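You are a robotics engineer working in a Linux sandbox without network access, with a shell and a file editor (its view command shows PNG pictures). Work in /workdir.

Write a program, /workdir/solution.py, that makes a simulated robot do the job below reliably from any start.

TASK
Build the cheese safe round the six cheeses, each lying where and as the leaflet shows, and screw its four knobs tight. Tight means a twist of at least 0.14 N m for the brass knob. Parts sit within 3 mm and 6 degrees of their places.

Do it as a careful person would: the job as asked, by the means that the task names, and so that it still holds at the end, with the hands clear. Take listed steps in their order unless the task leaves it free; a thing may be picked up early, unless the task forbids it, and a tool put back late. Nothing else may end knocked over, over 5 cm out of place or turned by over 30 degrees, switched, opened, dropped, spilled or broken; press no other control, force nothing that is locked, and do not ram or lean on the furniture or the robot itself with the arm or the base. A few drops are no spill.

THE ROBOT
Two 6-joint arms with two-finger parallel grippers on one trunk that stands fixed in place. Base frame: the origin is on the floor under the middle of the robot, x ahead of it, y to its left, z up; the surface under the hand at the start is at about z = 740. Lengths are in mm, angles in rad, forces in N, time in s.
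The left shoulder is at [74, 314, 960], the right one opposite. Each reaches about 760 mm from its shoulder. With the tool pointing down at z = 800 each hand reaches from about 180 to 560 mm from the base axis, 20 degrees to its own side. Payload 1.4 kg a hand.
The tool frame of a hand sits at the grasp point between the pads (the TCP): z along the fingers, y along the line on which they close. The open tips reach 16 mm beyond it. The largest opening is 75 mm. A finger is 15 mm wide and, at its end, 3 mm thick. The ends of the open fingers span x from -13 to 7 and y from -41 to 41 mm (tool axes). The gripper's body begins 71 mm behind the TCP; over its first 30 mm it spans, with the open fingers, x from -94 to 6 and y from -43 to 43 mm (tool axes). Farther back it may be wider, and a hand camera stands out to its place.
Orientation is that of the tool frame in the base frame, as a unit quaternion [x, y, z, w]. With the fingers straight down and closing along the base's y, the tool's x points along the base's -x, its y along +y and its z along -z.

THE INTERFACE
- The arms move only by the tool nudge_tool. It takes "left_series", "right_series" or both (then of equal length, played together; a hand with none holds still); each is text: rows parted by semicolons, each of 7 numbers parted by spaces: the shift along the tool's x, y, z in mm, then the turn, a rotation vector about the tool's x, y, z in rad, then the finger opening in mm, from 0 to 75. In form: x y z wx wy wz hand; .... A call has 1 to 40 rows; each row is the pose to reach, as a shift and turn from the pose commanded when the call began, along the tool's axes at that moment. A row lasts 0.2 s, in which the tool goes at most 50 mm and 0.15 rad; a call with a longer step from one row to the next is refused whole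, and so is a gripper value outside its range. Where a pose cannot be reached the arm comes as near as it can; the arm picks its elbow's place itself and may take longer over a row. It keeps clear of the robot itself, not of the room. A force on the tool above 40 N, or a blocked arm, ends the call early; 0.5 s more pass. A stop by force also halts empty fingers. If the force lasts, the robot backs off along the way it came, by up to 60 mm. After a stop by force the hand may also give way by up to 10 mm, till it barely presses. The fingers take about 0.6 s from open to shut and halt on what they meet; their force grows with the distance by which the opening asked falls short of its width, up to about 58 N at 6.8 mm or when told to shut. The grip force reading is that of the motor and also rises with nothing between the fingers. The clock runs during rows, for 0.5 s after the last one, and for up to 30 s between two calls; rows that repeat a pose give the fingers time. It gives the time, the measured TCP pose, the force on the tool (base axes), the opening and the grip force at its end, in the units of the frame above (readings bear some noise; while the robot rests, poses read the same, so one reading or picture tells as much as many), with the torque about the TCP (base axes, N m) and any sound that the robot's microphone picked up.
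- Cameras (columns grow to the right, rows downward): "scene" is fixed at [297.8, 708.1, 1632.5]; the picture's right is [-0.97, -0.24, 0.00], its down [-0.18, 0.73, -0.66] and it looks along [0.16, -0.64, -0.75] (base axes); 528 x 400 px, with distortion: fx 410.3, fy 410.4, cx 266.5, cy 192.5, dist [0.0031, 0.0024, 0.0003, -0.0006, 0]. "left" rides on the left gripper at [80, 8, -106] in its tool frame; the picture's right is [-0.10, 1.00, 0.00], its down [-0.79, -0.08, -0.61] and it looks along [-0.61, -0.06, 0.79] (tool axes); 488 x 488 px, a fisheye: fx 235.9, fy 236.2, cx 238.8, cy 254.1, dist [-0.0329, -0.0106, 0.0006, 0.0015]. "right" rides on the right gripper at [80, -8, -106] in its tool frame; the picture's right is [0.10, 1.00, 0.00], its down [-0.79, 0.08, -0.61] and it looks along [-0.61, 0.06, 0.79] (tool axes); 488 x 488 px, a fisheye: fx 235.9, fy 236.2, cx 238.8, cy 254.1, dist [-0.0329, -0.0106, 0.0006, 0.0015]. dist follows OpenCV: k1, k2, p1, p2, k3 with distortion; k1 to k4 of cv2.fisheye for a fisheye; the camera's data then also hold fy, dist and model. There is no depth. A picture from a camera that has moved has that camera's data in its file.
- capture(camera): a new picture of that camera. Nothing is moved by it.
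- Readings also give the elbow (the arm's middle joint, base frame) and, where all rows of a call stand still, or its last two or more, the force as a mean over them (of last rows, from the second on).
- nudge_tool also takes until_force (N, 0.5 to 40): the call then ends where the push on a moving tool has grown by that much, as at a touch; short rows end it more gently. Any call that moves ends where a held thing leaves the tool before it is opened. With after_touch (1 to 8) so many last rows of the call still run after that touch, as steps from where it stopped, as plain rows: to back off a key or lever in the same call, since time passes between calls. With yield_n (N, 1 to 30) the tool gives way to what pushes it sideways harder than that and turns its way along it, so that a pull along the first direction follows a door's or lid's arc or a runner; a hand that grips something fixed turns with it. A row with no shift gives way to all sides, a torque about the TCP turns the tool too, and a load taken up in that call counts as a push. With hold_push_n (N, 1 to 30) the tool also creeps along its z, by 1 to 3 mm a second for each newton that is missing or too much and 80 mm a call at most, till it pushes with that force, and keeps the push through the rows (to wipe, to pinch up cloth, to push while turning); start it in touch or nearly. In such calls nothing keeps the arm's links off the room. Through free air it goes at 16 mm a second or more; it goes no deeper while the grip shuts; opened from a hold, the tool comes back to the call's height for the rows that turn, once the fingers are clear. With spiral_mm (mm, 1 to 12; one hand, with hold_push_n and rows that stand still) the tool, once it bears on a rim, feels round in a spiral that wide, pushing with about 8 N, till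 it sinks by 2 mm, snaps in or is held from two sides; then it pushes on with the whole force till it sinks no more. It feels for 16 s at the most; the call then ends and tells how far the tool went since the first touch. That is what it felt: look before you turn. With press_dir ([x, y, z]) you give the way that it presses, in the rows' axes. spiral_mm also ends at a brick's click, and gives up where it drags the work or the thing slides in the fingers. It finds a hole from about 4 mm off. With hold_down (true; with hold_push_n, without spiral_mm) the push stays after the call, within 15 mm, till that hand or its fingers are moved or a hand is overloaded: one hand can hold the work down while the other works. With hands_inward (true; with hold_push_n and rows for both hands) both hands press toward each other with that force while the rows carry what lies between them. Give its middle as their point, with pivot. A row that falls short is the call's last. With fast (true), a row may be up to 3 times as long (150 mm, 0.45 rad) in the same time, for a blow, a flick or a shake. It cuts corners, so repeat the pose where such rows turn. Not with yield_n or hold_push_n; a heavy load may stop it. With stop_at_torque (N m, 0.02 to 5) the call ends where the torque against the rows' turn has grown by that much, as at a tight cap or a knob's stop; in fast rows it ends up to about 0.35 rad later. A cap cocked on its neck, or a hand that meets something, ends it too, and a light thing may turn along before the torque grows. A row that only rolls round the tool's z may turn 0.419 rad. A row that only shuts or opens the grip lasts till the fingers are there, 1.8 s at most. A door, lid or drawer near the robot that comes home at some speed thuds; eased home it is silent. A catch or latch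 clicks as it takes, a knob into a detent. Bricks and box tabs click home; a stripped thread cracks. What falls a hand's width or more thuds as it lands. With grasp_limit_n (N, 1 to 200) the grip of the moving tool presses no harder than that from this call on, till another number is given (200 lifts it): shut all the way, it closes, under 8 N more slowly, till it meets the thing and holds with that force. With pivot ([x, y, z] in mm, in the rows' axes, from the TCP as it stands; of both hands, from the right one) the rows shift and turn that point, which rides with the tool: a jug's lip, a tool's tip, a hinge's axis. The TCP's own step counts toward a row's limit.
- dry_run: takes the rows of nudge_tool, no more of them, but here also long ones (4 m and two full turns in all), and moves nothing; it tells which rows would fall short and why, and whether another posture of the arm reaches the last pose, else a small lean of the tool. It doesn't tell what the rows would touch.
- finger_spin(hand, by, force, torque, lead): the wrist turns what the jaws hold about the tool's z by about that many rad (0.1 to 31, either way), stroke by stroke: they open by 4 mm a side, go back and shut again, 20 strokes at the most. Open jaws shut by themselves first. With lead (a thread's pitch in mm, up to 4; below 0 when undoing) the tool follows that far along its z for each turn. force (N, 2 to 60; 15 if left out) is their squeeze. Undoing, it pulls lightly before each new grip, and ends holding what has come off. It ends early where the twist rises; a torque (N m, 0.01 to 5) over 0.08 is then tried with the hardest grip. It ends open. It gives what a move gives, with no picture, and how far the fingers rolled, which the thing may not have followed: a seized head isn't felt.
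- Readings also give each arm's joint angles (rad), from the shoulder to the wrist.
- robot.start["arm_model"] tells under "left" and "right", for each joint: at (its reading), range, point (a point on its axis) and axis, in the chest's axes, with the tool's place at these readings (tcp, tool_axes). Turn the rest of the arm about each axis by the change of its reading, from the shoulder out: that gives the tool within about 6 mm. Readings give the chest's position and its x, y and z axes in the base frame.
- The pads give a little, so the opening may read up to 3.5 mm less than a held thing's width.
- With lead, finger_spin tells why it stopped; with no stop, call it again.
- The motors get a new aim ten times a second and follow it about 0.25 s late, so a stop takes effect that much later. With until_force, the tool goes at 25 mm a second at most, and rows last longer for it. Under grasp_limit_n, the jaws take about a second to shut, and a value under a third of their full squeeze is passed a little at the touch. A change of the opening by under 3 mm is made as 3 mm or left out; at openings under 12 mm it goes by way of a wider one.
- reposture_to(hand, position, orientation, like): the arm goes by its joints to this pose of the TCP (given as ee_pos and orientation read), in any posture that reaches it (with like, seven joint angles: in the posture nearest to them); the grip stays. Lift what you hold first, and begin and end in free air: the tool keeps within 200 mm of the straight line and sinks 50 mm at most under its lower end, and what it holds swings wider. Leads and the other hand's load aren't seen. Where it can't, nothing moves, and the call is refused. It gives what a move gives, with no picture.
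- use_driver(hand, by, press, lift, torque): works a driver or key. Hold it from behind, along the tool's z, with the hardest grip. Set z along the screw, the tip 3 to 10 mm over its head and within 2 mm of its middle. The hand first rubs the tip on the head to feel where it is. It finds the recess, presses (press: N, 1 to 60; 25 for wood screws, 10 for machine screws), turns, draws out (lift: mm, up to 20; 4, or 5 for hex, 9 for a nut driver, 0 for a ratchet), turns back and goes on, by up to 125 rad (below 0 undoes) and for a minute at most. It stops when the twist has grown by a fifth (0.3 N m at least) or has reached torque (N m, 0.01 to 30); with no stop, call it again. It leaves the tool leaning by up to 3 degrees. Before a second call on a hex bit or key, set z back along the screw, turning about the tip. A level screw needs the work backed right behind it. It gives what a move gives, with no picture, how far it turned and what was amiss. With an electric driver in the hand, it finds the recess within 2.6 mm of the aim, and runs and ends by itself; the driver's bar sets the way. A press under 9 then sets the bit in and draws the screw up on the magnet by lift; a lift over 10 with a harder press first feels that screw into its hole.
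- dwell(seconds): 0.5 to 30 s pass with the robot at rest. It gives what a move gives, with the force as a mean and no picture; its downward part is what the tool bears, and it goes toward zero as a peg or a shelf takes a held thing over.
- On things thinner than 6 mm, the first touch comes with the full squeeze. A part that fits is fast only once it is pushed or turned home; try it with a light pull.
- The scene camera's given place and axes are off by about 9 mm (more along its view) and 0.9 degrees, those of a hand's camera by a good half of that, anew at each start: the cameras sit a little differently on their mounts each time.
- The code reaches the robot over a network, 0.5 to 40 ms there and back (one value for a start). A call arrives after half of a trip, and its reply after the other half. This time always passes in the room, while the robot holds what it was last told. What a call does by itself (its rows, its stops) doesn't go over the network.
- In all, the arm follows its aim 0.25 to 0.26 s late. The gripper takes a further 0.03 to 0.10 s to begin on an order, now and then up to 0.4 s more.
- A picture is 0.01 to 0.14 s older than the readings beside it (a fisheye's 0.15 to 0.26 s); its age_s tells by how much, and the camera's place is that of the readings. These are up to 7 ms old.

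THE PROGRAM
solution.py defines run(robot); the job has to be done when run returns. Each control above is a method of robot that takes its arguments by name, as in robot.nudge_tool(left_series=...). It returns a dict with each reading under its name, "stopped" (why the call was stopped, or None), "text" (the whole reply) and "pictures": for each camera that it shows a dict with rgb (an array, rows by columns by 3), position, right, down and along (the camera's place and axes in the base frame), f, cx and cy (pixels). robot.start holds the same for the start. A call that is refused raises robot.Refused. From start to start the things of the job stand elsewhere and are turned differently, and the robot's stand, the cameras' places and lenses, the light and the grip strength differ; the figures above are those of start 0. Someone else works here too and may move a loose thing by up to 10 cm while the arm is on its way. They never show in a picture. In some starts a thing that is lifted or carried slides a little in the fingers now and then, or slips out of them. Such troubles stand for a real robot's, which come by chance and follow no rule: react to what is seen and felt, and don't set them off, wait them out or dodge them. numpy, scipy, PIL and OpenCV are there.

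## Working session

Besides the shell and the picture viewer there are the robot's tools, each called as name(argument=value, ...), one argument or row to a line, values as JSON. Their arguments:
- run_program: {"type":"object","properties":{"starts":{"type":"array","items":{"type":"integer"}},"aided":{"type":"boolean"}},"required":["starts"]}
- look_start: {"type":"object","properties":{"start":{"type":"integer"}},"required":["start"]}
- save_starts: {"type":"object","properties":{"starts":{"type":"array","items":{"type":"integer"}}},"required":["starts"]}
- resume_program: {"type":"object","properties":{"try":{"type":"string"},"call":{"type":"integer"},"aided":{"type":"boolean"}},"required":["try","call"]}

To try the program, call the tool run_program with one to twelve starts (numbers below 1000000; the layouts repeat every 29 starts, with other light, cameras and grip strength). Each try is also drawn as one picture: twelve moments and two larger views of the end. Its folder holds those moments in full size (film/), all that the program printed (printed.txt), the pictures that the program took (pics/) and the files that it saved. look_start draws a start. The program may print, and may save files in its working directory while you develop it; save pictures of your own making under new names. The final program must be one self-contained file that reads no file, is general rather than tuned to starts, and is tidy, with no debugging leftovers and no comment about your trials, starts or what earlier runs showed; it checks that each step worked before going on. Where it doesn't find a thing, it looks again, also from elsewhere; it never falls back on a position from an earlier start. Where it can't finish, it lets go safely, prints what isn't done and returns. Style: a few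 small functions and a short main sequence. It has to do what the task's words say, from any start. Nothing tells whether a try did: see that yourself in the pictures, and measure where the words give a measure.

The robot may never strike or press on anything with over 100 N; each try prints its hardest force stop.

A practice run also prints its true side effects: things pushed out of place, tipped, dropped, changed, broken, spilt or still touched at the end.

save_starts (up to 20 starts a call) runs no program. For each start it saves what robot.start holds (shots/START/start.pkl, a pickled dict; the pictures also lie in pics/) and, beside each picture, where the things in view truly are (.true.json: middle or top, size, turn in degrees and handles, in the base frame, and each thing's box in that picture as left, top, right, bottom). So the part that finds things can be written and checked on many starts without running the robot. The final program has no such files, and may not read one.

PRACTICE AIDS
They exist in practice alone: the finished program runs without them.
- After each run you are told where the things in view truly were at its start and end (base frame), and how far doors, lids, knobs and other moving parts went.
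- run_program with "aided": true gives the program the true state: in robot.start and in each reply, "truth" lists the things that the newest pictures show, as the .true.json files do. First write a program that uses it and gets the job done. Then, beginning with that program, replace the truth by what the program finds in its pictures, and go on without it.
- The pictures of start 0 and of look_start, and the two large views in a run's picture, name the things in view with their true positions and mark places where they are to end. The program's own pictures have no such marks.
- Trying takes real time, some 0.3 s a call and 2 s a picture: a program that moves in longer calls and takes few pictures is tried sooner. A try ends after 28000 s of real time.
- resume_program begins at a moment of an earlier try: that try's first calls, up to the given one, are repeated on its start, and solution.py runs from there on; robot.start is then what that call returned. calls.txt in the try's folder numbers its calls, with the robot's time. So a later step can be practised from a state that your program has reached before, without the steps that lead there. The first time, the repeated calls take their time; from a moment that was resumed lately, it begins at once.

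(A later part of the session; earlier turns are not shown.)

```bash
cd /workdir && sed -n 80,150p src/a_math.py && grep -n "WRIST" src/*.py | head -20
```

```text
def in_parts(function, poses):
    """Applies a function to many poses a few at a time, to spare memory."""
    return np.concatenate([function(part) for part in np.array_split(poses, len(poses) // 60 + 1)])


# ---------------------------------------------------------------- arm kinematics

SIDE = {"left": 1.0, "right": -1.0}
Q_LOW = np.array([-2.583, -1.536, 0.035, -1.536, 0.035, -2.059])
Q_HIGH = np.array([3.019, 2.059, 3.054, 1.536, 3.107, 2.059])
UPPER, FORE, FORE_BEND = 264.0, np.hypot(245.0, 60.0), np.arctan2(60.0, 245.0)
DOWN = np.diag([-1.0, 1.0, -1.0])
STIFFNESS = np.array([230, 200, 220, 19, 12, 10])  # of the joints, in N m / rad


def chain(side, q):
    """Joint points, joint axes and tool pose for six joint angles."""
    links = (((60, 300 * side, 960), -side * EZ, q[0]), ((20, 0, 0), EY, q[1]), ((0, 0, 264), EY, q[2] - np.pi / 2),
             ((245, 0, 60), EY, q[3] - np.pi / 2), ((0, 0, -74), side * EX, q[4] - np.pi / 2),
             ((0, 0, 0), side * EZ, q[5]))
    p, R, points, axes = np.zeros(3), np.eye(3), [], []
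    for step, axis, angle in links:
        p = p + R @ step
        points.append(p)
        axes.append(R @ axis)
        R = R @ rot(axis * angle)
    return np.array(points), np.array(axes), pose(p + R @ (-44.0, 0, -166.3), R @ DOWN)


def fk(side, q):
    return chain(side, q)[2]


def ik(side, T):
    """Joint angles (elbow up) for one or many tool poses; the arm is straight for those beyond its reach."""
    x, y, z = (T[..., :3, i] for i in range(3))
    wrist = T[..., :3, 3] - 44.0 * x - 166.3 * z - (60, 300 * side, 960)
    turn = np.arctan2(wrist[..., 1], wrist[..., 0])
    ahead, across = (np.stack([np.cos(a), np.sin(a), 0 * a], -1) for a in (turn, turn + np.pi / 2))
    swing = np.arcsin(np.clip(np.sum(across * z, -1), -1, 1))
    pitch = np.arctan2(-np.sum(ahead * z, -1), -z[..., 2])
    roll = np.arctan2(-np.sum(across * x, -1), np.sum(across * y, -1))
    out, up = np.sum(ahead * wrist, -1) - 20 + 74 * np.sin(pitch), wrist[..., 2] + 74 * np.cos(pitch)
    bend = np.arccos(np.clip((out ** 2 + up ** 2 - UPPER ** 2 - FORE ** 2) / (2 * UPPER * FORE), -1, 1))
    shoulder = np.arctan2(out, up) - np.arctan2(FORE * np.sin(bend), UPPER + FORE * np.cos(bend))
    elbow = bend + FORE_BEND
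    return np.stack([-side * turn, shoulder, elbow, pitch - shoulder - elbow + np.pi, side * swing + np.pi / 2,
                     side * roll], -1)


def leeway(q):
    """How far joint angles lie inside their limits; 100 mm short of full stretch counts as 1 rad."""
    spare = (UPPER + FORE) * (1 - np.cos(np.maximum(q[..., 2] - FORE_BEND, 0) / 2))
    return np.minimum(np.minimum(q - Q_LOW, Q_HIGH - q).min(-1), spare / 100)


def motions(points, axes, T):
    """How the tool shifts and turns with each joint."""
    return np.hstack([np.cross(axes, T[:3, 3] - points), axes]).T


def gravity(points, axes, T):
    """The torque of the arm's own weight at each joint (N m)."""
    centres = np.array([(points[1] + points[2]) / 2, (points[2] + points[3]) / 2, (points[3] + points[4]) / 2,
                        *apply(T, [(-44, 0, -150), (-40, 0, -90)])])
    lever = (centres[None] - points[:, None]) * np.triu(np.ones((6, 6)))[:, 1:, None]
    moment = np.array([1.24, 0.85, 0.46, 0.35, 0.6]) @ lever * 9.81e-3
    return moment[:, 0] * axes[:, 1] - moment[:, 1] * axes[:, 0]


def tool_frame(yaw, tilt=0.0, lean=0.0):
src/e_motion.py:78:        wrist = np.maximum(T[..., :3, :] @ (*WRIST, 1) - (130, np.inf, 900), 0)
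src/f_plan.py:181:    wrists = tools[:, :3] @ (*WRIST, 1)
```

```bash
cd /workdir && cat src/h_main.py
```

```text
# ---------------------------------------------------------------- bringing the base and the panels within reach

def least_sum(cost):
    """For costs by thing and place, the least total and the thing that it gives to each place."""
    orders = np.array(list(itertools.permutations(range(len(cost)))))
    totals = cost[orders, np.arange(len(cost))].sum(1)
    return totals.min(0), orders[totals.argmin(0)]


def building_cost(job, kind, sites):
    """For each site of the base, what it would cost to bring the things of a kind to their places."""
    grasps, cost = GRASPS[kind], 60.0
    for arm in job.arms:
        take = np.array([grasps.taking(arm, thing.pose()) for thing in job.all(kind)])
        leave = np.array([grasps.leaving(arm, sites[:, None] @ alike(kind, place)[:, None, None]).min(0)
                          for place in PLACES[kind]])
        cost = np.minimum(cost, (np.minimum(take, DETOUR + 2 * grasps.cost)[:, None, None] + leave).min(-1))
    return least_sum(cost)[0]


def site_cost(job, sites, short=8.0):
    """How hard the safe would be to build at each site, also if the base stopped a little short of it."""
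    farther = shifted(sites, short * EX)
    cost = sum(np.maximum(building_cost(job, kind, sites), building_cost(job, kind, farther)) for kind in PANELS)
    for place in PLACES["knob"]:
        cost += np.min([600 / np.maximum(stroke_angles(arm, sites @ place).max(-1), 10) for arm in job.arms], 0)
    return cost + building_cost(job, "post", sites)


def room_for(job, *movers):
    """How far each cell of the grid lies from the things on the table that stay where they are."""
    return distances(~covered([t for t in job.on_table() if t not in movers]))


def in_the_way(room, thing, goals):
    """Whether a thing would come too near to another as it slides to each goal."""
    ways = np.array([[between(thing.pose(), goal, t) for t in np.linspace(0.15, 1, 7)] for goal in goals])
    return least_distance(room, thing, ways).min(1) < np.clip(least_distance(room, thing, thing.pose()) - 3, 2, 9)


def choose_site(job, gain):
    """Where on the table the safe is easiest to build; the base's present pose, unless another is clearly better."""
    base, start, room = job.base, job.base.pose(), room_for(job, job.base, *job.all(*SMALL))
    sites = np.array([flat(x, y, TABLE, turn * DEG) for x in range(330, 560, 14) for y in range(-220, 130, 18)
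                      for turn in np.arange(-90, 91, 15) + 15 * round(yaw_of(start) / DEG / 15)])
    spare = np.minimum(distances(job.table) - 5, room - 15)
    sites = np.array([start, *sites[in_parts(lambda part: least_distance(spare, base, part), sites) > 0]])
    cost = in_parts(lambda part: site_cost(job, part) + 100 * in_the_way(room, base, part), sites)
    cost += [gain + np.dot(gap(start, site), (0.01, 3)) for site in sites]
    cost[:1] = site_cost(job, sites[:1], 0)
    cost += 60 / np.maximum(least_distance(room, base, sites), 1)
    note("site", brief(start), cost[0], "->", brief(sites[cost.argmin()]), cost.min(), len(sites))
    return sites[cost.argmin()]


def pinch_wall(job, arm, thing, wall):
    """Sinks one finger into a socket or slot, and pinches the wall beside it."""
    hover(job, arm, thing, wall)
    arm.line(shifted(thing.pose() @ wall.pick, 15 * EZ))
    observe(arm, *thing.with_riders())
    arm.settle(shifted(thing.pose() @ wall.pick, 12 * EZ), 0.5, 4)
    arm.nudge(-14.5 * EZ, step=3)
    note("  in socket", *arm.miss(thing.pose() @ wall.pick), arm.lag())
    if arm.miss(thing.pose() @ wall.pick)[0][2] < -4:
        arm.blocked.append(arm.pose())
        raise Trouble("a finger missed its hole in the " + thing.kind)
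    for force in (6, 18, 60 if thing is job.base else 25):
        arm.grip(force)
    note("  grip", arm.width, arm.lag())
    if not -4 < arm.width - wall.width < 7:
        arm.blocked.append(arm.pose())
        raise Trouble("the fingers missed the wall of the " + thing.kind)


def haul(holds, start, goal, drag):
    """Moves the hands on a thing in stages; they make up for how far the pull bends them, and bear down a little."""
    ways = {arm: unit(((goal - start) @ hold)[:3, 3] * (1, 1, 0)) for arm, hold in holds.items()}
    pulls = dict.fromkeys(holds, drag)
    for part in (*np.linspace(0, 1, int(max(gap(start, goal) / np.r_[35, 0.12])) + 2)[1:], 1, 1):
        tools = {arm: between(start, goal, part) @ hold for arm, hold in holds.items()}
        aims = {arm: arm.aim_for(T, pulls[arm] * ways[arm] - 5 * EZ) for arm, T in tools.items()}
        play({arm: [between(arm.aim, aim, t) for t in eased(6)] for arm, aim in aims.items()})
        pulls = {arm: np.clip(pulls[arm] + 0.25 * arm.miss(T)[0] @ ways[arm], 0, 3 * drag) for arm, T in tools.items()}
        note("  hauled", part, *[(round(pulls[arm], 1), *arm.miss(between(start, goal, part) @ hold), arm.reply[arm.hand + "_wrist_force"], arm.width) for arm, hold in holds.items()])
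    play({arm: [between(arm.aim, arm.aim_for(pose(arm.pose()[:3, 3], (goal @ hold)[:3, :3])), t) for t in eased(4)]
          for arm, hold in holds.items()})


def slide(job, thing, walls, goal):
    """Slides a thing over the table, as far toward a goal as the hands keep their pinch on its walls."""
    for arm, wall in walls.items():
        pinch_wall(job, arm, thing, wall)
    holds, sigma = {arm: inv(thing.pose()) @ arm.pose() for arm in walls}, lying(4, 2)
    try:
        haul(holds, thing.pose(), goal, 6.0 if thing is job.base else 1.5)
    except Trouble as trouble:
        print("The %s stopped short: %s" % (thing.kind, trouble))
        sigma = lying(10, 5)
    poses = [arm.pose() @ inv(holds[arm]) for arm in [arm for arm in holds if arm.width > 8] or holds]
    T = between(poses[0], poses[-1], 0.5)
    thing.put(None, flat(*T[:2, 3], TABLE, yaw_of(T)), sigma)
    for arm, wall in walls.items():
        arm.open(max(wall.width, arm.width) + 6)
    for arm in walls:
        arm.line(retreat(arm, shifted(arm.pose(), 10 * EZ), 40))
    if min([observe(arm, *thing.with_riders()) for arm in walls]) < 0.4:
        thing.lose()
    note("  slid to", brief(thing.pose()), brief(goal), brief(T))


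def plan_pull(job, site):
    """A wall for each hand, and the pose up to which they can pull the base toward its site."""
    grasps, terrain = GRASPS["base"], job.terrain(job.base, *job.all(*SMALL))
    way = np.array([between(job.base.pose(), site, t) for t in np.linspace(0, 1, 6)])
    tools = way[:, None] @ grasps.pick
    left, right = (np.maximum.accumulate(awkwardness(arm, tools, 22, 12, terrain) + grasps.cost) for arm in job.arms)
    for k in range(len(way) - 1, 0, -1):
        cost = left[k][:, None] + right[k]
        for pair in zip(*np.unravel_index(np.argsort(cost, None)[:np.isfinite(cost).sum()], cost.shape)):
            balls = [np.array([arm_balls(arm, arm.joints_for(tools[n, g])) for n in (0, k)]) for arm, g in zip(job.arms, pair)]
            if np.linalg.norm(balls[0][:, None] - balls[1][:, :, None], axis=3).min() > 125:
                note("PULL", k, pair, cost[pair])
                return dict(zip(job.arms, map(grasps.only, pair))), way[k]
    return plan_tow(job, site, terrain)


def plan_tow(job, site, terrain):
    """A short pull by one hand, which can only draw the base toward the socket that it holds."""
    grasps, start = GRASPS["base"], job.base.pose()
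    goals = np.array([start @ pose(45 * unit(apply(tool, 12 * EZ) * (1, 1, 0))) for tool in grasps.pick])
    cost = np.array([sum(awkwardness(arm, T @ grasps.pick, 22, 12, terrain) for T in (start, goals)) for arm in job.arms])
    cost += grasps.cost + np.linalg.norm((goals - site)[:, :2, 3], axis=1) / 5
    cost[:, in_the_way(room_for(job, job.base, *job.all(*SMALL)), job.base, goals)] = np.inf
    k, g = np.unravel_index(cost.argmin(), cost.shape)
    if np.isinf(cost[k, g]):
        raise Trouble("the base is out of reach")
    note("PULL tow", k, g, cost[k, g])
    return {job.arms[k]: grasps.only(g)}, goals[g]


def lanes(job, thing, walls, goals):
    """What a sliding thing and the hands on it sweep, with a margin; and the part of that which they draw near to."""
    way = np.array([between(A, B, t) for A, B in zip([thing.pose(), *goals], goals) for t in np.linspace(0, 1, 10)])
    swept = np.any([covered([thing], T) for T in way], 0)
    hands = placed(hand_cloud(22), way[:10, None] @ [wall.pick for wall in walls.values()]).reshape(-1, 3)
    swept[cells(hands[hands[:, 2] < TABLE + 52])] = True
    near = distances(~swept)
    return near < 24, near < np.minimum(15, distances(~covered([thing])) - 3)


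def taking_cost(job, thing, *without, built=False):
    terrain, grasps = job.terrain(thing, *without, built=built), grasps_for(thing)
    return min(grasps.taking(arm, thing.pose(), terrain).min() for arm in job.arms)


def can_take(job, thing, *without):
    return np.isfinite(taking_cost(job, thing, *without))


def make_room(job, thing):
    """Sets neighbours of a thing aside, if they leave the hands no way to it."""
    def far(other):
        return other.shape.distance(apply(inv(other.pose()), thing.pose()[None, :3, 3]))[0]
    loose = [t for t in job.all(*PLACES) if t.parent is not job.base or t.kind in CHEESES and can_take(job, t)]
    loose = [t for t in loose if not (thing.kind in PANELS and t.kind in PANELS) or can_take(job, t)]
    near = sorted((t for t in loose if t is not thing), key=far)[:5]
    for blockers in itertools.chain(*(itertools.combinations(near, n) for n in range(5))):
        if can_take(job, thing, *blockers):
            for other in sorted(blockers, key=lambda t: t.pose()[0, 3]):
                if other.parent is job.rack:
                    turn_rack(job, other)
                set_aside(job, other, goals_of(job, other.kind), np.linalg.norm(GRID - thing.pose()[:2, 3], axis=2) < 200)
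            return


def clear_away(job, thing, lane, way):
    if thing.parent is None and (covered([thing]) & way).any():
        make_room(job, thing)
        set_aside(job, thing, goals_of(job, thing.kind), lane)


def keep_in_reach(job, thing):
    """Sets a small thing aside if the safe would stand in the hands' way to it."""
    now, later = (taking_cost(job, thing, job.base, *job.all(*SMALL), built=built) for built in (False, True))
    if later > now + 5:
        make_room(job, thing)
        lane = np.any([covered([job.base], between(job.base.pose(), job.site, t)) for t in (0, 0.5, 1)], 0)
        set_aside(job, thing, goals_of(job, thing.kind), distances(~lane) < 40)


def clear_and_slide(job, thing, small, walls, *goals):
    """Clears the small things from the way through all the goals, and slides a thing to the first."""
    for other in sorted(small, key=lambda t: t.pose()[0, 3]):
        persist(job, clear_away, other, *lanes(job, thing, walls, goals))
    checkpoint(job, "cleared")
    for arm in job.arms:
        job.park(arm)
    slide(job, thing, walls, goals[0])


def pull_base(job, gain):
    """Pulls the base toward where the arms reach all round it; tells whether it was there already."""
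    job.site = choose_site(job, gain)
    for thing in job.all(*SMALL):
        persist(job, keep_in_reach, thing)
    if gap(job.site, job.base.pose())[0] == 0:
        return True
    clear_and_slide(job, job.base, job.all(*SMALL), *plan_pull(job, job.site), job.site)
    return False


def rack_places(job, wanted, room):
    """Poses for the rack, its present one first, and how ill each suits its panels and the table's tidiness."""
    rack, start = job.rack, job.rack.pose()
    shifts = np.vstack([(0, 0), *(disc(far, n=12) for far in (16, 34, 56, 80))])
    poses = np.array([start] + [shifted(job.rack_home @ flat(0, 0, 0, turn * DEG), (x, y, 0))
                                for x, y in shifts for turn in range(-60, 61, 10)])
    short = np.array([start, *shifted(poses[1:], 7 * EX)])
    astray = np.array([max(gap(job.rack_home, T) / np.r_[42, 25 * DEG]) for T in poses])
    cost = 4.0 * (astray > 1) if wanted else 50 * (astray > 1) + 3 * astray
    cost[1:] += [3 + np.dot(gap(start, T), (0.02, 2)) for T in poses[1:]] + 100 * in_the_way(room, rack, poses[1:])
    for panel in job.all(*PANELS):
        if panel.parent is rack:
            take = grasps_for(panel).taking(job.left, np.array([poses, short]) @ panel.local())
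            cost += np.minimum(take.min(2), 50 if panel is wanted else 5).mean(0)
    return poses, cost


def turn_rack(job, wanted=None):
    """Slides the rack if a panel is hard to take, or, with none wanted, back near its first place; tells if it did."""
    if wanted and grasps_for(wanted).taking(job.left, wanted.pose()).min() < 4:
        return False
    rack, small = job.rack, [t for t in job.all(*SMALL) if t.parent is None and can_take(job, t)]
    poses, cost = rack_places(job, wanted, room_for(job, rack, *small))
    panels, around = job.terrain(rack, *small), job.terrain(*rack.with_riders(), *small)
    walls, best = GRASPS[rack.kind], Move(cost[0], None, None, None)
    entries = [walls.taking(arm, poses[0], panels) for arm in job.arms]
    for k, (arm, entry) in itertools.product(np.argsort(cost), zip(job.arms, entries)):
        usable = np.flatnonzero(cost[k] + 0.3 * entry < best.cost)
        if len(usable):
            way = np.array([[between(poses[0], poses[k], t)] for t in (0.25, 0.5, 0.75, 1)])
            total = cost[k] + 0.3 * (entry[usable] + walls.only(usable).leaving(arm, way, around, 15).max(0))
            if total.min() < best.cost:
                best = Move(total.min(), arm, walls.only(usable[total.argmin()]), poses[k])
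    note("RACK", cost[0], best.cost, *([brief(inv(job.rack_home) @ best.goal)[[0, 1, 5]].round(), best.arm.hand[0], round(best.grasp.pick[0, 3]), round(np.arcsin(best.grasp.pick[2, 1]) / DEG)] if best.arm else []))
    if best.arm:
        clear_and_slide(job, rack, small, {best.arm: best.grasp}, best.goal)
    return bool(best.arm)


# ---------------------------------------------------------------- building

DEPTH = {"post": TENON, "short": POST_HEIGHT, "long": POST_HEIGHT, "roof": STUD, "knob": STUD - ROOF_THICK - THREAD}
PLAY = {"post": spread(0.8, 0.8, 0.3, 0.6, 0.6, 2), "short": spread(1, 0.6, 0.3, 0.5, 0.2, 0.5),
        "long": spread(1, 0.6, 0.3, 0.5, 0.2, 0.4), "roof": lying(1, 0.5), "knob": spread(1, 1, 1, 1, 1, 0)}
LAYER = dict(zip(PLACES, (0, 0, 0, 1, 2, 2, 2, 3, 3, 3, 4, 4)))
PROBES = [(0, 0), (0, 0)] + [r * np.array([np.cos(a), np.sin(a)]) for r, n in ((1.3, 6), (2.6, 10))
                             for a in np.arange(n) * 2 * np.pi / n]


def guides_of(job, kind, local):
    """The posts along which a part slides to its place."""
    reach = {"post": 0, "knob": 20, "roof": 150}.get(kind, 110)
    return [p for p in job.all("post") if p.parent is job.base and np.linalg.norm((p.local() - local)[:2, 3]) < reach]


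def mouth(job, local, guides):
    """A place on the base, shifted and turned as the tops of the guiding posts lean."""
    if not guides:
        return job.base.pose() @ local
    tops = np.array([apply(post.local(), POST_HEIGHT * EZ)[:2] for post in guides])
    there, here = tops @ (1, 1j), (np.sign(tops) * CORNERS[2]) @ (1, 1j)
    turn = np.angle(np.sum((there - there.mean()) * np.conj(here - here.mean())))
    shift = there.mean() - here.mean() * np.exp(1j * turn)
    return job.base.pose() @ flat(shift.real, shift.imag, 0, turn) @ local


def waiting_place(arm, goal):
    """A place over a goal from which the camera sees it, and where the held part can't meet the shelf or a stud."""
    kind, behind = arm.held.kind, unit(holding(arm, goal)[:3, 0] * (1, 1, 0))
    asides = {"post": [(-15, -15, 0), (-20, -3, 0), (-3, -20, 0)] @ goal[:3, :3].T, "knob": [0 * EZ],
              "roof": [80 * behind, 40 * behind, 0 * EZ]}.get(kind, [18 * goal[:3, 1], -18 * goal[:3, 1]])
    places = np.array([shifted(goal, aside + (DEPTH[kind] + 16) * EZ) for aside in asides])
    return places[np.minimum(arm.reach(places @ inv(arm.held.local())), 0.06 if kind == "roof" else 0.3).argmax()]


def feel_stud(job, knob, top):
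    """Learns from a knob's resting on its stud how far from the camera it is held, which pictures tell poorly."""
    knob.loosen(spread(0.3, 0, 1.5, 0, 0, 0))
    foot = knob.pose()[:3, 3]
    job.belief.learn(np.r_[EZ, np.cross(foot, EZ)] @ (knob.jacobian() - job.base.jacobian()), top - foot[2], 0.25)


def peck(arm, rim):
    """Lowers the tool in small steps, steering it till the held part is at the rim; ends once that bears or is in."""
    free = arm.lag()
    for _ in range(7):
        shift = arm.miss(rim)[0]
        arm.nudge(0.6 * shift * (1, 1, 0) * (shift[2] < -0.3) - 2 * EZ)
        sunk = arm.miss(rim)[0][2]
        note("     step", -arm.miss(rim)[0], arm.lag())
        if sunk > 4.6 or arm.lag()[2] < -4.5 and sunk < shift[2] + 0.8:
            return
        if arm.held.kind in PANELS and np.linalg.norm(arm.lag() - free) > 5:
            return


def in_line(thing, goal):
    """Whether a part on its way down still lies along its socket, grooves or studs."""
    aside, turn = np.linalg.norm((thing.pose() - goal)[:2, 3]), gap(thing.pose(), goal)[1]
    return aside < 8 and (turn < 3 * DEG or thing.kind not in PANELS)


def enter(job, arm, local):
    """Feels the held part into the mouth of its socket, grooves or holes, with a look at each try."""
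    thing, depth, guides = arm.held, DEPTH[arm.held.kind], guides_of(job, arm.held.kind, local)
    job.go(arm, holding(arm, waiting_place(arm, mouth(job, local, guides))))
    for post in guides:
        post.loosen(0.5 * PLAY["post"])
    check_hold(job, arm, job.base, local)
    note("  over", brief(inv(mouth(job, local, guides)) @ thing.pose()))
    if thing is job.roof or thing.kind in PANELS:
        arm.line(holding(arm, mouth(job, local, guides), depth + 14))
    arm.nudge(*arm.miss(holding(arm, mouth(job, local, guides), depth + 4)), step=8)
    check_hold(job, arm, job.base, local)
    for x, y in PROBES:
        rim = holding(arm, shifted(mouth(job, local, guides), (x, y, 0)), depth)
        arm.settle(shifted(rim, 3 * EZ), 0.5)
        note("  try", x, y, brief(inv(mouth(job, local, guides)) @ thing.pose()))
        peck(arm, rim)
        lag = arm.lag()
        check_hold(job, arm, job.base, local)
        note("   ->", brief(inv(mouth(job, local, guides)) @ thing.pose()), lag)
        goal = job.base.pose() @ local
        if (thing.pose() - goal)[2, 3] < depth - 3.8 and in_line(thing, goal):
            return
        if thing.kind == "knob" and lag[2] < -4.5:
            feel_stud(job, thing, goal[2, 3] + depth)
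        arm.nudge((rim - arm.commanded())[2, 3] * EZ + 6 * EZ)
    raise Trouble("the %s won't go in" % thing.kind)


def plug(job, arm, local):
    """Puts the held part into its place and lowers it till it bears."""
    enter(job, arm, local)
    thing, goal = arm.held, job.base.pose() @ local
    if thing.kind in PANELS:
        arm.line(holding(arm, goal, POST_HEIGHT - 18), 7)
        if check_hold(job, arm, job.base, local) < 0.45 or not in_line(thing, goal):
            raise Trouble("a corner of the panel has missed its groove")
    for _ in range(12):
        height = (thing.pose() - goal)[2, 3]
        if height > 10 and arm.lag()[2] > -5:
            arm.line(holding(arm, goal, max(height - 35, 4)), 7)
        elif height > -1.5 and arm.lag()[2] > (-2.5 if height < 2 else -7):
            arm.nudge(-2.5 * EZ)
    check_hold(job, arm, job.base, local)
    note("  home", brief(inv(goal) @ thing.pose()), arm.lag())
    if (thing.pose() - goal)[2, 3] > 3 or not in_line(thing, goal):
        raise Trouble("the %s sticks on its way down" % thing.kind)
    release(arm, job.base, local, PLAY[thing.kind])


def misfit(thing, place):
    """How far a thing on the base lies from a place, in mm; a turn of 5 degrees counts as 3 mm."""
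    shift, turn = min((gap(thing.local(), T) for T in alike(thing.kind, place)), key=lambda miss: miss[1])
    return max(shift, 0.6 * turn / DEG * (TURNS.get(thing.kind) != 12))


def on_support(job, kind, place):
    """A place on the base; one on the shelf is shifted and turned as far as the shelf is."""
    errors = alike("shelf", job.shelf.local() @ inv(PLACES["shelf"][0]))
    return min(errors, key=lambda T: abs(yaw_of(T))) @ place if LAYER[kind] == 2 else place


def off_place(job, thing):
    place = min(PLACES[thing.kind], key=lambda T: gap(T, thing.local())[0])
    return max(misfit(thing, place), misfit(thing, on_support(job, thing.kind, place)))


def left_to_do(job, kind):
    """The things of a kind that are not in a place, and the places that are not filled."""
    def sits(thing, place):
        return thing.parent is job.base and thing not in job.askew and misfit(thing, place) < 12
    return ([t for t in job.all(kind) if not any(sits(t, T) for T in PLACES[kind])],
            [T for T in PLACES[kind] if not any(sits(t, T) for t in job.all(kind))])


def next_move(job, kind):
    """Pairs the things of a kind with their places, and tells which to move first, where to and how."""
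    things, places = left_to_do(job, kind)
    moves = [[plan_move(job, thing, alike(kind, job.base.pose() @ T)) for T in places] for thing in things]
    order = least_sum(np.minimum([[move.cost for move in row] for row in moves], DETOUR + 3))[1]

    def urgency(option):
        thing, place, move = option
        near, far = (np.linalg.norm(T[:2, 3] - (60, 300)) for T in (thing.pose(), job.base.pose() @ place))
        return (near if kind in PANELS else 1000 * (move.cost > DETOUR + 3) - far) - 2000 * (thing.parent is None)
    return min(((things[i], places[j], moves[i][j]) for j, i in enumerate(order)), key=urgency)


def install(job, kind):
    """Brings one more thing of a kind to its place; by way of the table, if no grasp suits both ends."""
    thing, place, move = next_move(job, kind)
    if thing.parent is job.rack and turn_rack(job, thing):
        recover(job)
        move = move._replace(arm=None)
    if move.arm is None:
        make_room(job, thing)
        move = plan_move(job, thing, alike(kind, job.base.pose() @ place))
    for detours in range(2):
        if move.cost > (DETOUR + 3 if thing.parent is not job.base and not detours else 40):
            set_aside(job, thing, alike(kind, job.base.pose() @ place))
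            move = plan_move(job, thing, alike(kind, job.base.pose() @ place))
    arm = pick(job, move, thing)
    local = min(alike(kind, place), key=lambda T: gap(job.base.pose() @ T, move.goal)[1])
    local = between(local, on_support(job, kind, local), 0.5)
    job.unchecked.add(thing)
    for attempt in range(2):
        try:
            return plug(job, arm, local) if kind in DEPTH else lay(job, arm, job.base, local)
        except Trouble as trouble:
            note("trouble", trouble)
            draw_back(job, arm)
            if attempt or job.missing():
                raise
            report(job, trouble)


def inspect(job, things):
    """Checks from two sides that these things are on the base; notes which of the loose ones lie askew."""
    loose, rest = [t for t in things if t.kind not in DEPTH], [t for t in job.base.with_riders() if t not in things]
    for thing in loose:
        thing.loosen(lying(0.8, 1.5))
    matches = []
    for picture in view(job, apply(job.base.pose(), max(t.local()[2, 3] for t in things) * EZ), 2, 150):
        match_up(picture, *rest, *picture.arm.parts)
        matches.append([match_up(picture, thing, enough=0.45 if thing in loose else -1) for thing in things])
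        snap(picture, job.base.with_riders())
    job.checks.update(things)
    job.unchecked.difference_update(things)
    for thing, match in zip(things, np.max(matches, 0)):
        note("  inspected", thing.kind, brief(thing.local())[[0, 1, 5]], off_place(job, thing), match)
        if match < (0.3 if thing in loose else 0.25):
            thing.lose()
            job.unchecked.add(thing)
        elif thing in loose and off_place(job, thing) > min(2.2 + 0.2 * job.checks[thing], 2.8):
            job.askew.add(thing)


def advance(job):
    """Takes the next step of the leaflet, once the earlier ones are checked; tells whether all parts are in place."""
    kind = next((kind for kind in PLACES if left_to_do(job, kind)[0]), None)
    built = [t for t in job.all(*PLACES) if t.parent is job.base and job.roof.parent is not job.base]
    open_to_view = [t for t in built if LAYER[t.kind] or job.shelf not in built]
    on_top = [t for t in built if LAYER[kind] < LAYER[t.kind] < LAYER["post"]]
    if any(LAYER[t.kind] < LAYER[kind] or off_place(job, t) > 3 for t in job.unchecked.intersection(open_to_view)):
        inspect(job, [t for t in open_to_view if t in job.unchecked or t.kind in CHEESES and kind != "roof"])
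    elif on_top:
        set_aside(job, on_top[-1], goals_of(job, on_top[-1].kind))
    elif kind:
        checkpoint(job, kind + "#")
        install(job, kind)
    return kind is None


# ---------------------------------------------------------------- the knobs

STROKES = np.array([[pinch((0, 0, 13 - THREAD), yaw, tilt) for yaw in range(360, -360, -10)]
                    for tilt in range(-20, 41, 10)])
TIGHT = 0.2  # N m, with a margin over the 0.14 asked for


def can_turn(arm, tools):
    return np.minimum(arm.reach(tools), arm.reach(above(tools, 30)) + 0.05) > 0.1


def stroke_angles(arm, places):
    """For each tilt of the hand, the longest stroke round a knob in degrees, less a little for the tilt."""
    free, run, longest = can_turn(arm, places[..., None, None, :, :] @ STROKES), 0, 0
    for k in range(free.shape[-1]):
        run = (run + 10) * free[..., k]
        longest = np.maximum(longest, run)
    return np.minimum(longest - 10, 220) - np.abs(np.arange(-20, 41, 10))


def plan_stroke(job, place):
    """The arm and the run of tool poses that turn a knob farthest in one stroke."""
    arm = max(job.arms, key=lambda arm: stroke_angles(arm, place).max())
    tools = place @ STROKES[stroke_angles(arm, place).argmax()]
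    stops = np.flatnonzero(np.r_[True, ~can_turn(arm, tools), True])
    k = np.diff(stops).argmax()
    if stops[k + 1] - stops[k] < 6:
        raise Trouble("a knob is out of reach")
    return arm, tools[stops[k]:stops[k + 1] - 1]


def wrench(arm, path):
    """Turns the knob on slowly with a full grip, and tells the twist that it bears."""
    arm.grip(55)
    play({arm: [fk(arm.side, q) for q in np.linspace(path[0], path[1], 4)]})
    twists = []
    for k in (1, 2, 3):
        arm.follow(path[k:k + 2], 0.5)
        twists.append(arm.reply[arm.hand + "_moment"][2])
    return twists


def screw(job, knob):
    """Screws a knob down stroke by stroke till it is tight; the pads slip before the thread could strip."""
    seat = min(PLACES["knob"], key=lambda T: gap(T, knob.local())[0])
    arm, tools = plan_stroke(job, flat(*knob.pose()[:2, 3], (job.base.pose() @ seat)[2, 3]))
    note("SCREW", arm.hand, len(tools) * 10 - 10, np.arccos(-tools[0][2, 2]) / DEG)
    job.make_way(arm)
    arm.opening, before = 33.0, knob.pose()
    for T in (tools[-1], tools[0]):
        job.go(arm, retreat(arm, T, 30))
        observe(arm, knob, *[t for t in job.base.with_riders() if t is not knob])
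    path = np.array([arm.joints_for(T) for T in shifted(tools, (knob.pose() - before)[:3, 3] * (1, 1, 0))])
    arm.glide(fk(arm.side, path[0]))
    for stroke in range(int(3600 / (10 * len(path) - 10)) + 2):
        arm.grip(FORCE["knob"])
        if abs(arm.width - 21) > 3:
            raise Trouble("the fingers missed a knob")
        snug = arm.follow(path, 2, stop_at_torque=0.15)
        k = np.linalg.norm(path - arm.q, axis=1).argmin()
        note("  stroke", stroke, k, snug, arm.width, arm.reply[arm.hand + "_moment"][2], arm.lag())
        arm.open(33)
        arm.follow(np.vstack([ik(arm.side, arm.aim), path[k::-1]]), 2)
        if snug:
            twists = wrench(arm, path)
            note("  twists", twists, "after turns", (stroke * (len(path) - 1) + k) / 36)
            arm.open(33)
            arm.follow(path[4::-1], 2)
            if np.mean(sorted(twists)[1:]) > TIGHT:
                knob.put(job.base, flat(*knob.local()[:2, 3], seat[2, 3] - THREAD), spread(1, 1, 3, 1, 1, 0))
                arm.line(retreat(arm, arm.pose(), 35))
                observe(arm, knob, job.roof)
                note("  knob at", brief(inv(seat) @ knob.local()))
                return job.tight.add(knob)
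    raise Trouble("a knob doesn't come tight")


# ---------------------------------------------------------------- the job

def bring_base(job):
    job.rack_home = persist(job, lambda job: job.rack.pose())
    for gain in (4, 8, 8, 8, 12, 12, 20, 20):
        if persist(job, pull_base, gain):
            return


def build(job):
    for _ in range(60):
        if persist(job, advance):
            return
    raise Hopeless("some part won't sit in its place")


def finish(job):
    """Screws the knobs tight, and puts the panels' rack back if it had to be moved far."""
    checkpoint(job, "built")
    for knob in job.all("knob"):
        persist(job, screw, knob)
    if persist(job, turn_rack):
        persist(job, turn_rack)


def stand_clear(job):
    """Sets down what the hands hold and parks them."""
    for arm in job.arms * 3:
        try:
            draw_back(job, arm)
            if arm.held:
                put_down(job, arm)
            job.park(arm)
        except (Trouble, arm.robot.Refused) as trouble:
            report(job, trouble)


def run(robot):
    job = Job(robot)
    try:
        survey(job)
        bring_base(job)
        build(job)
        finish(job)
    except (Hopeless, Trouble) as trouble:
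        parts = [t.kind for kind in PLACES for t in left_to_do(job, kind)[0]]
        print("Not done: %s. Parts not in place: %s. Knobs not tight: %d." % (trouble, parts, 4 - len(job.tight)))
    if job.table is not None:
        stand_clear(job)
```

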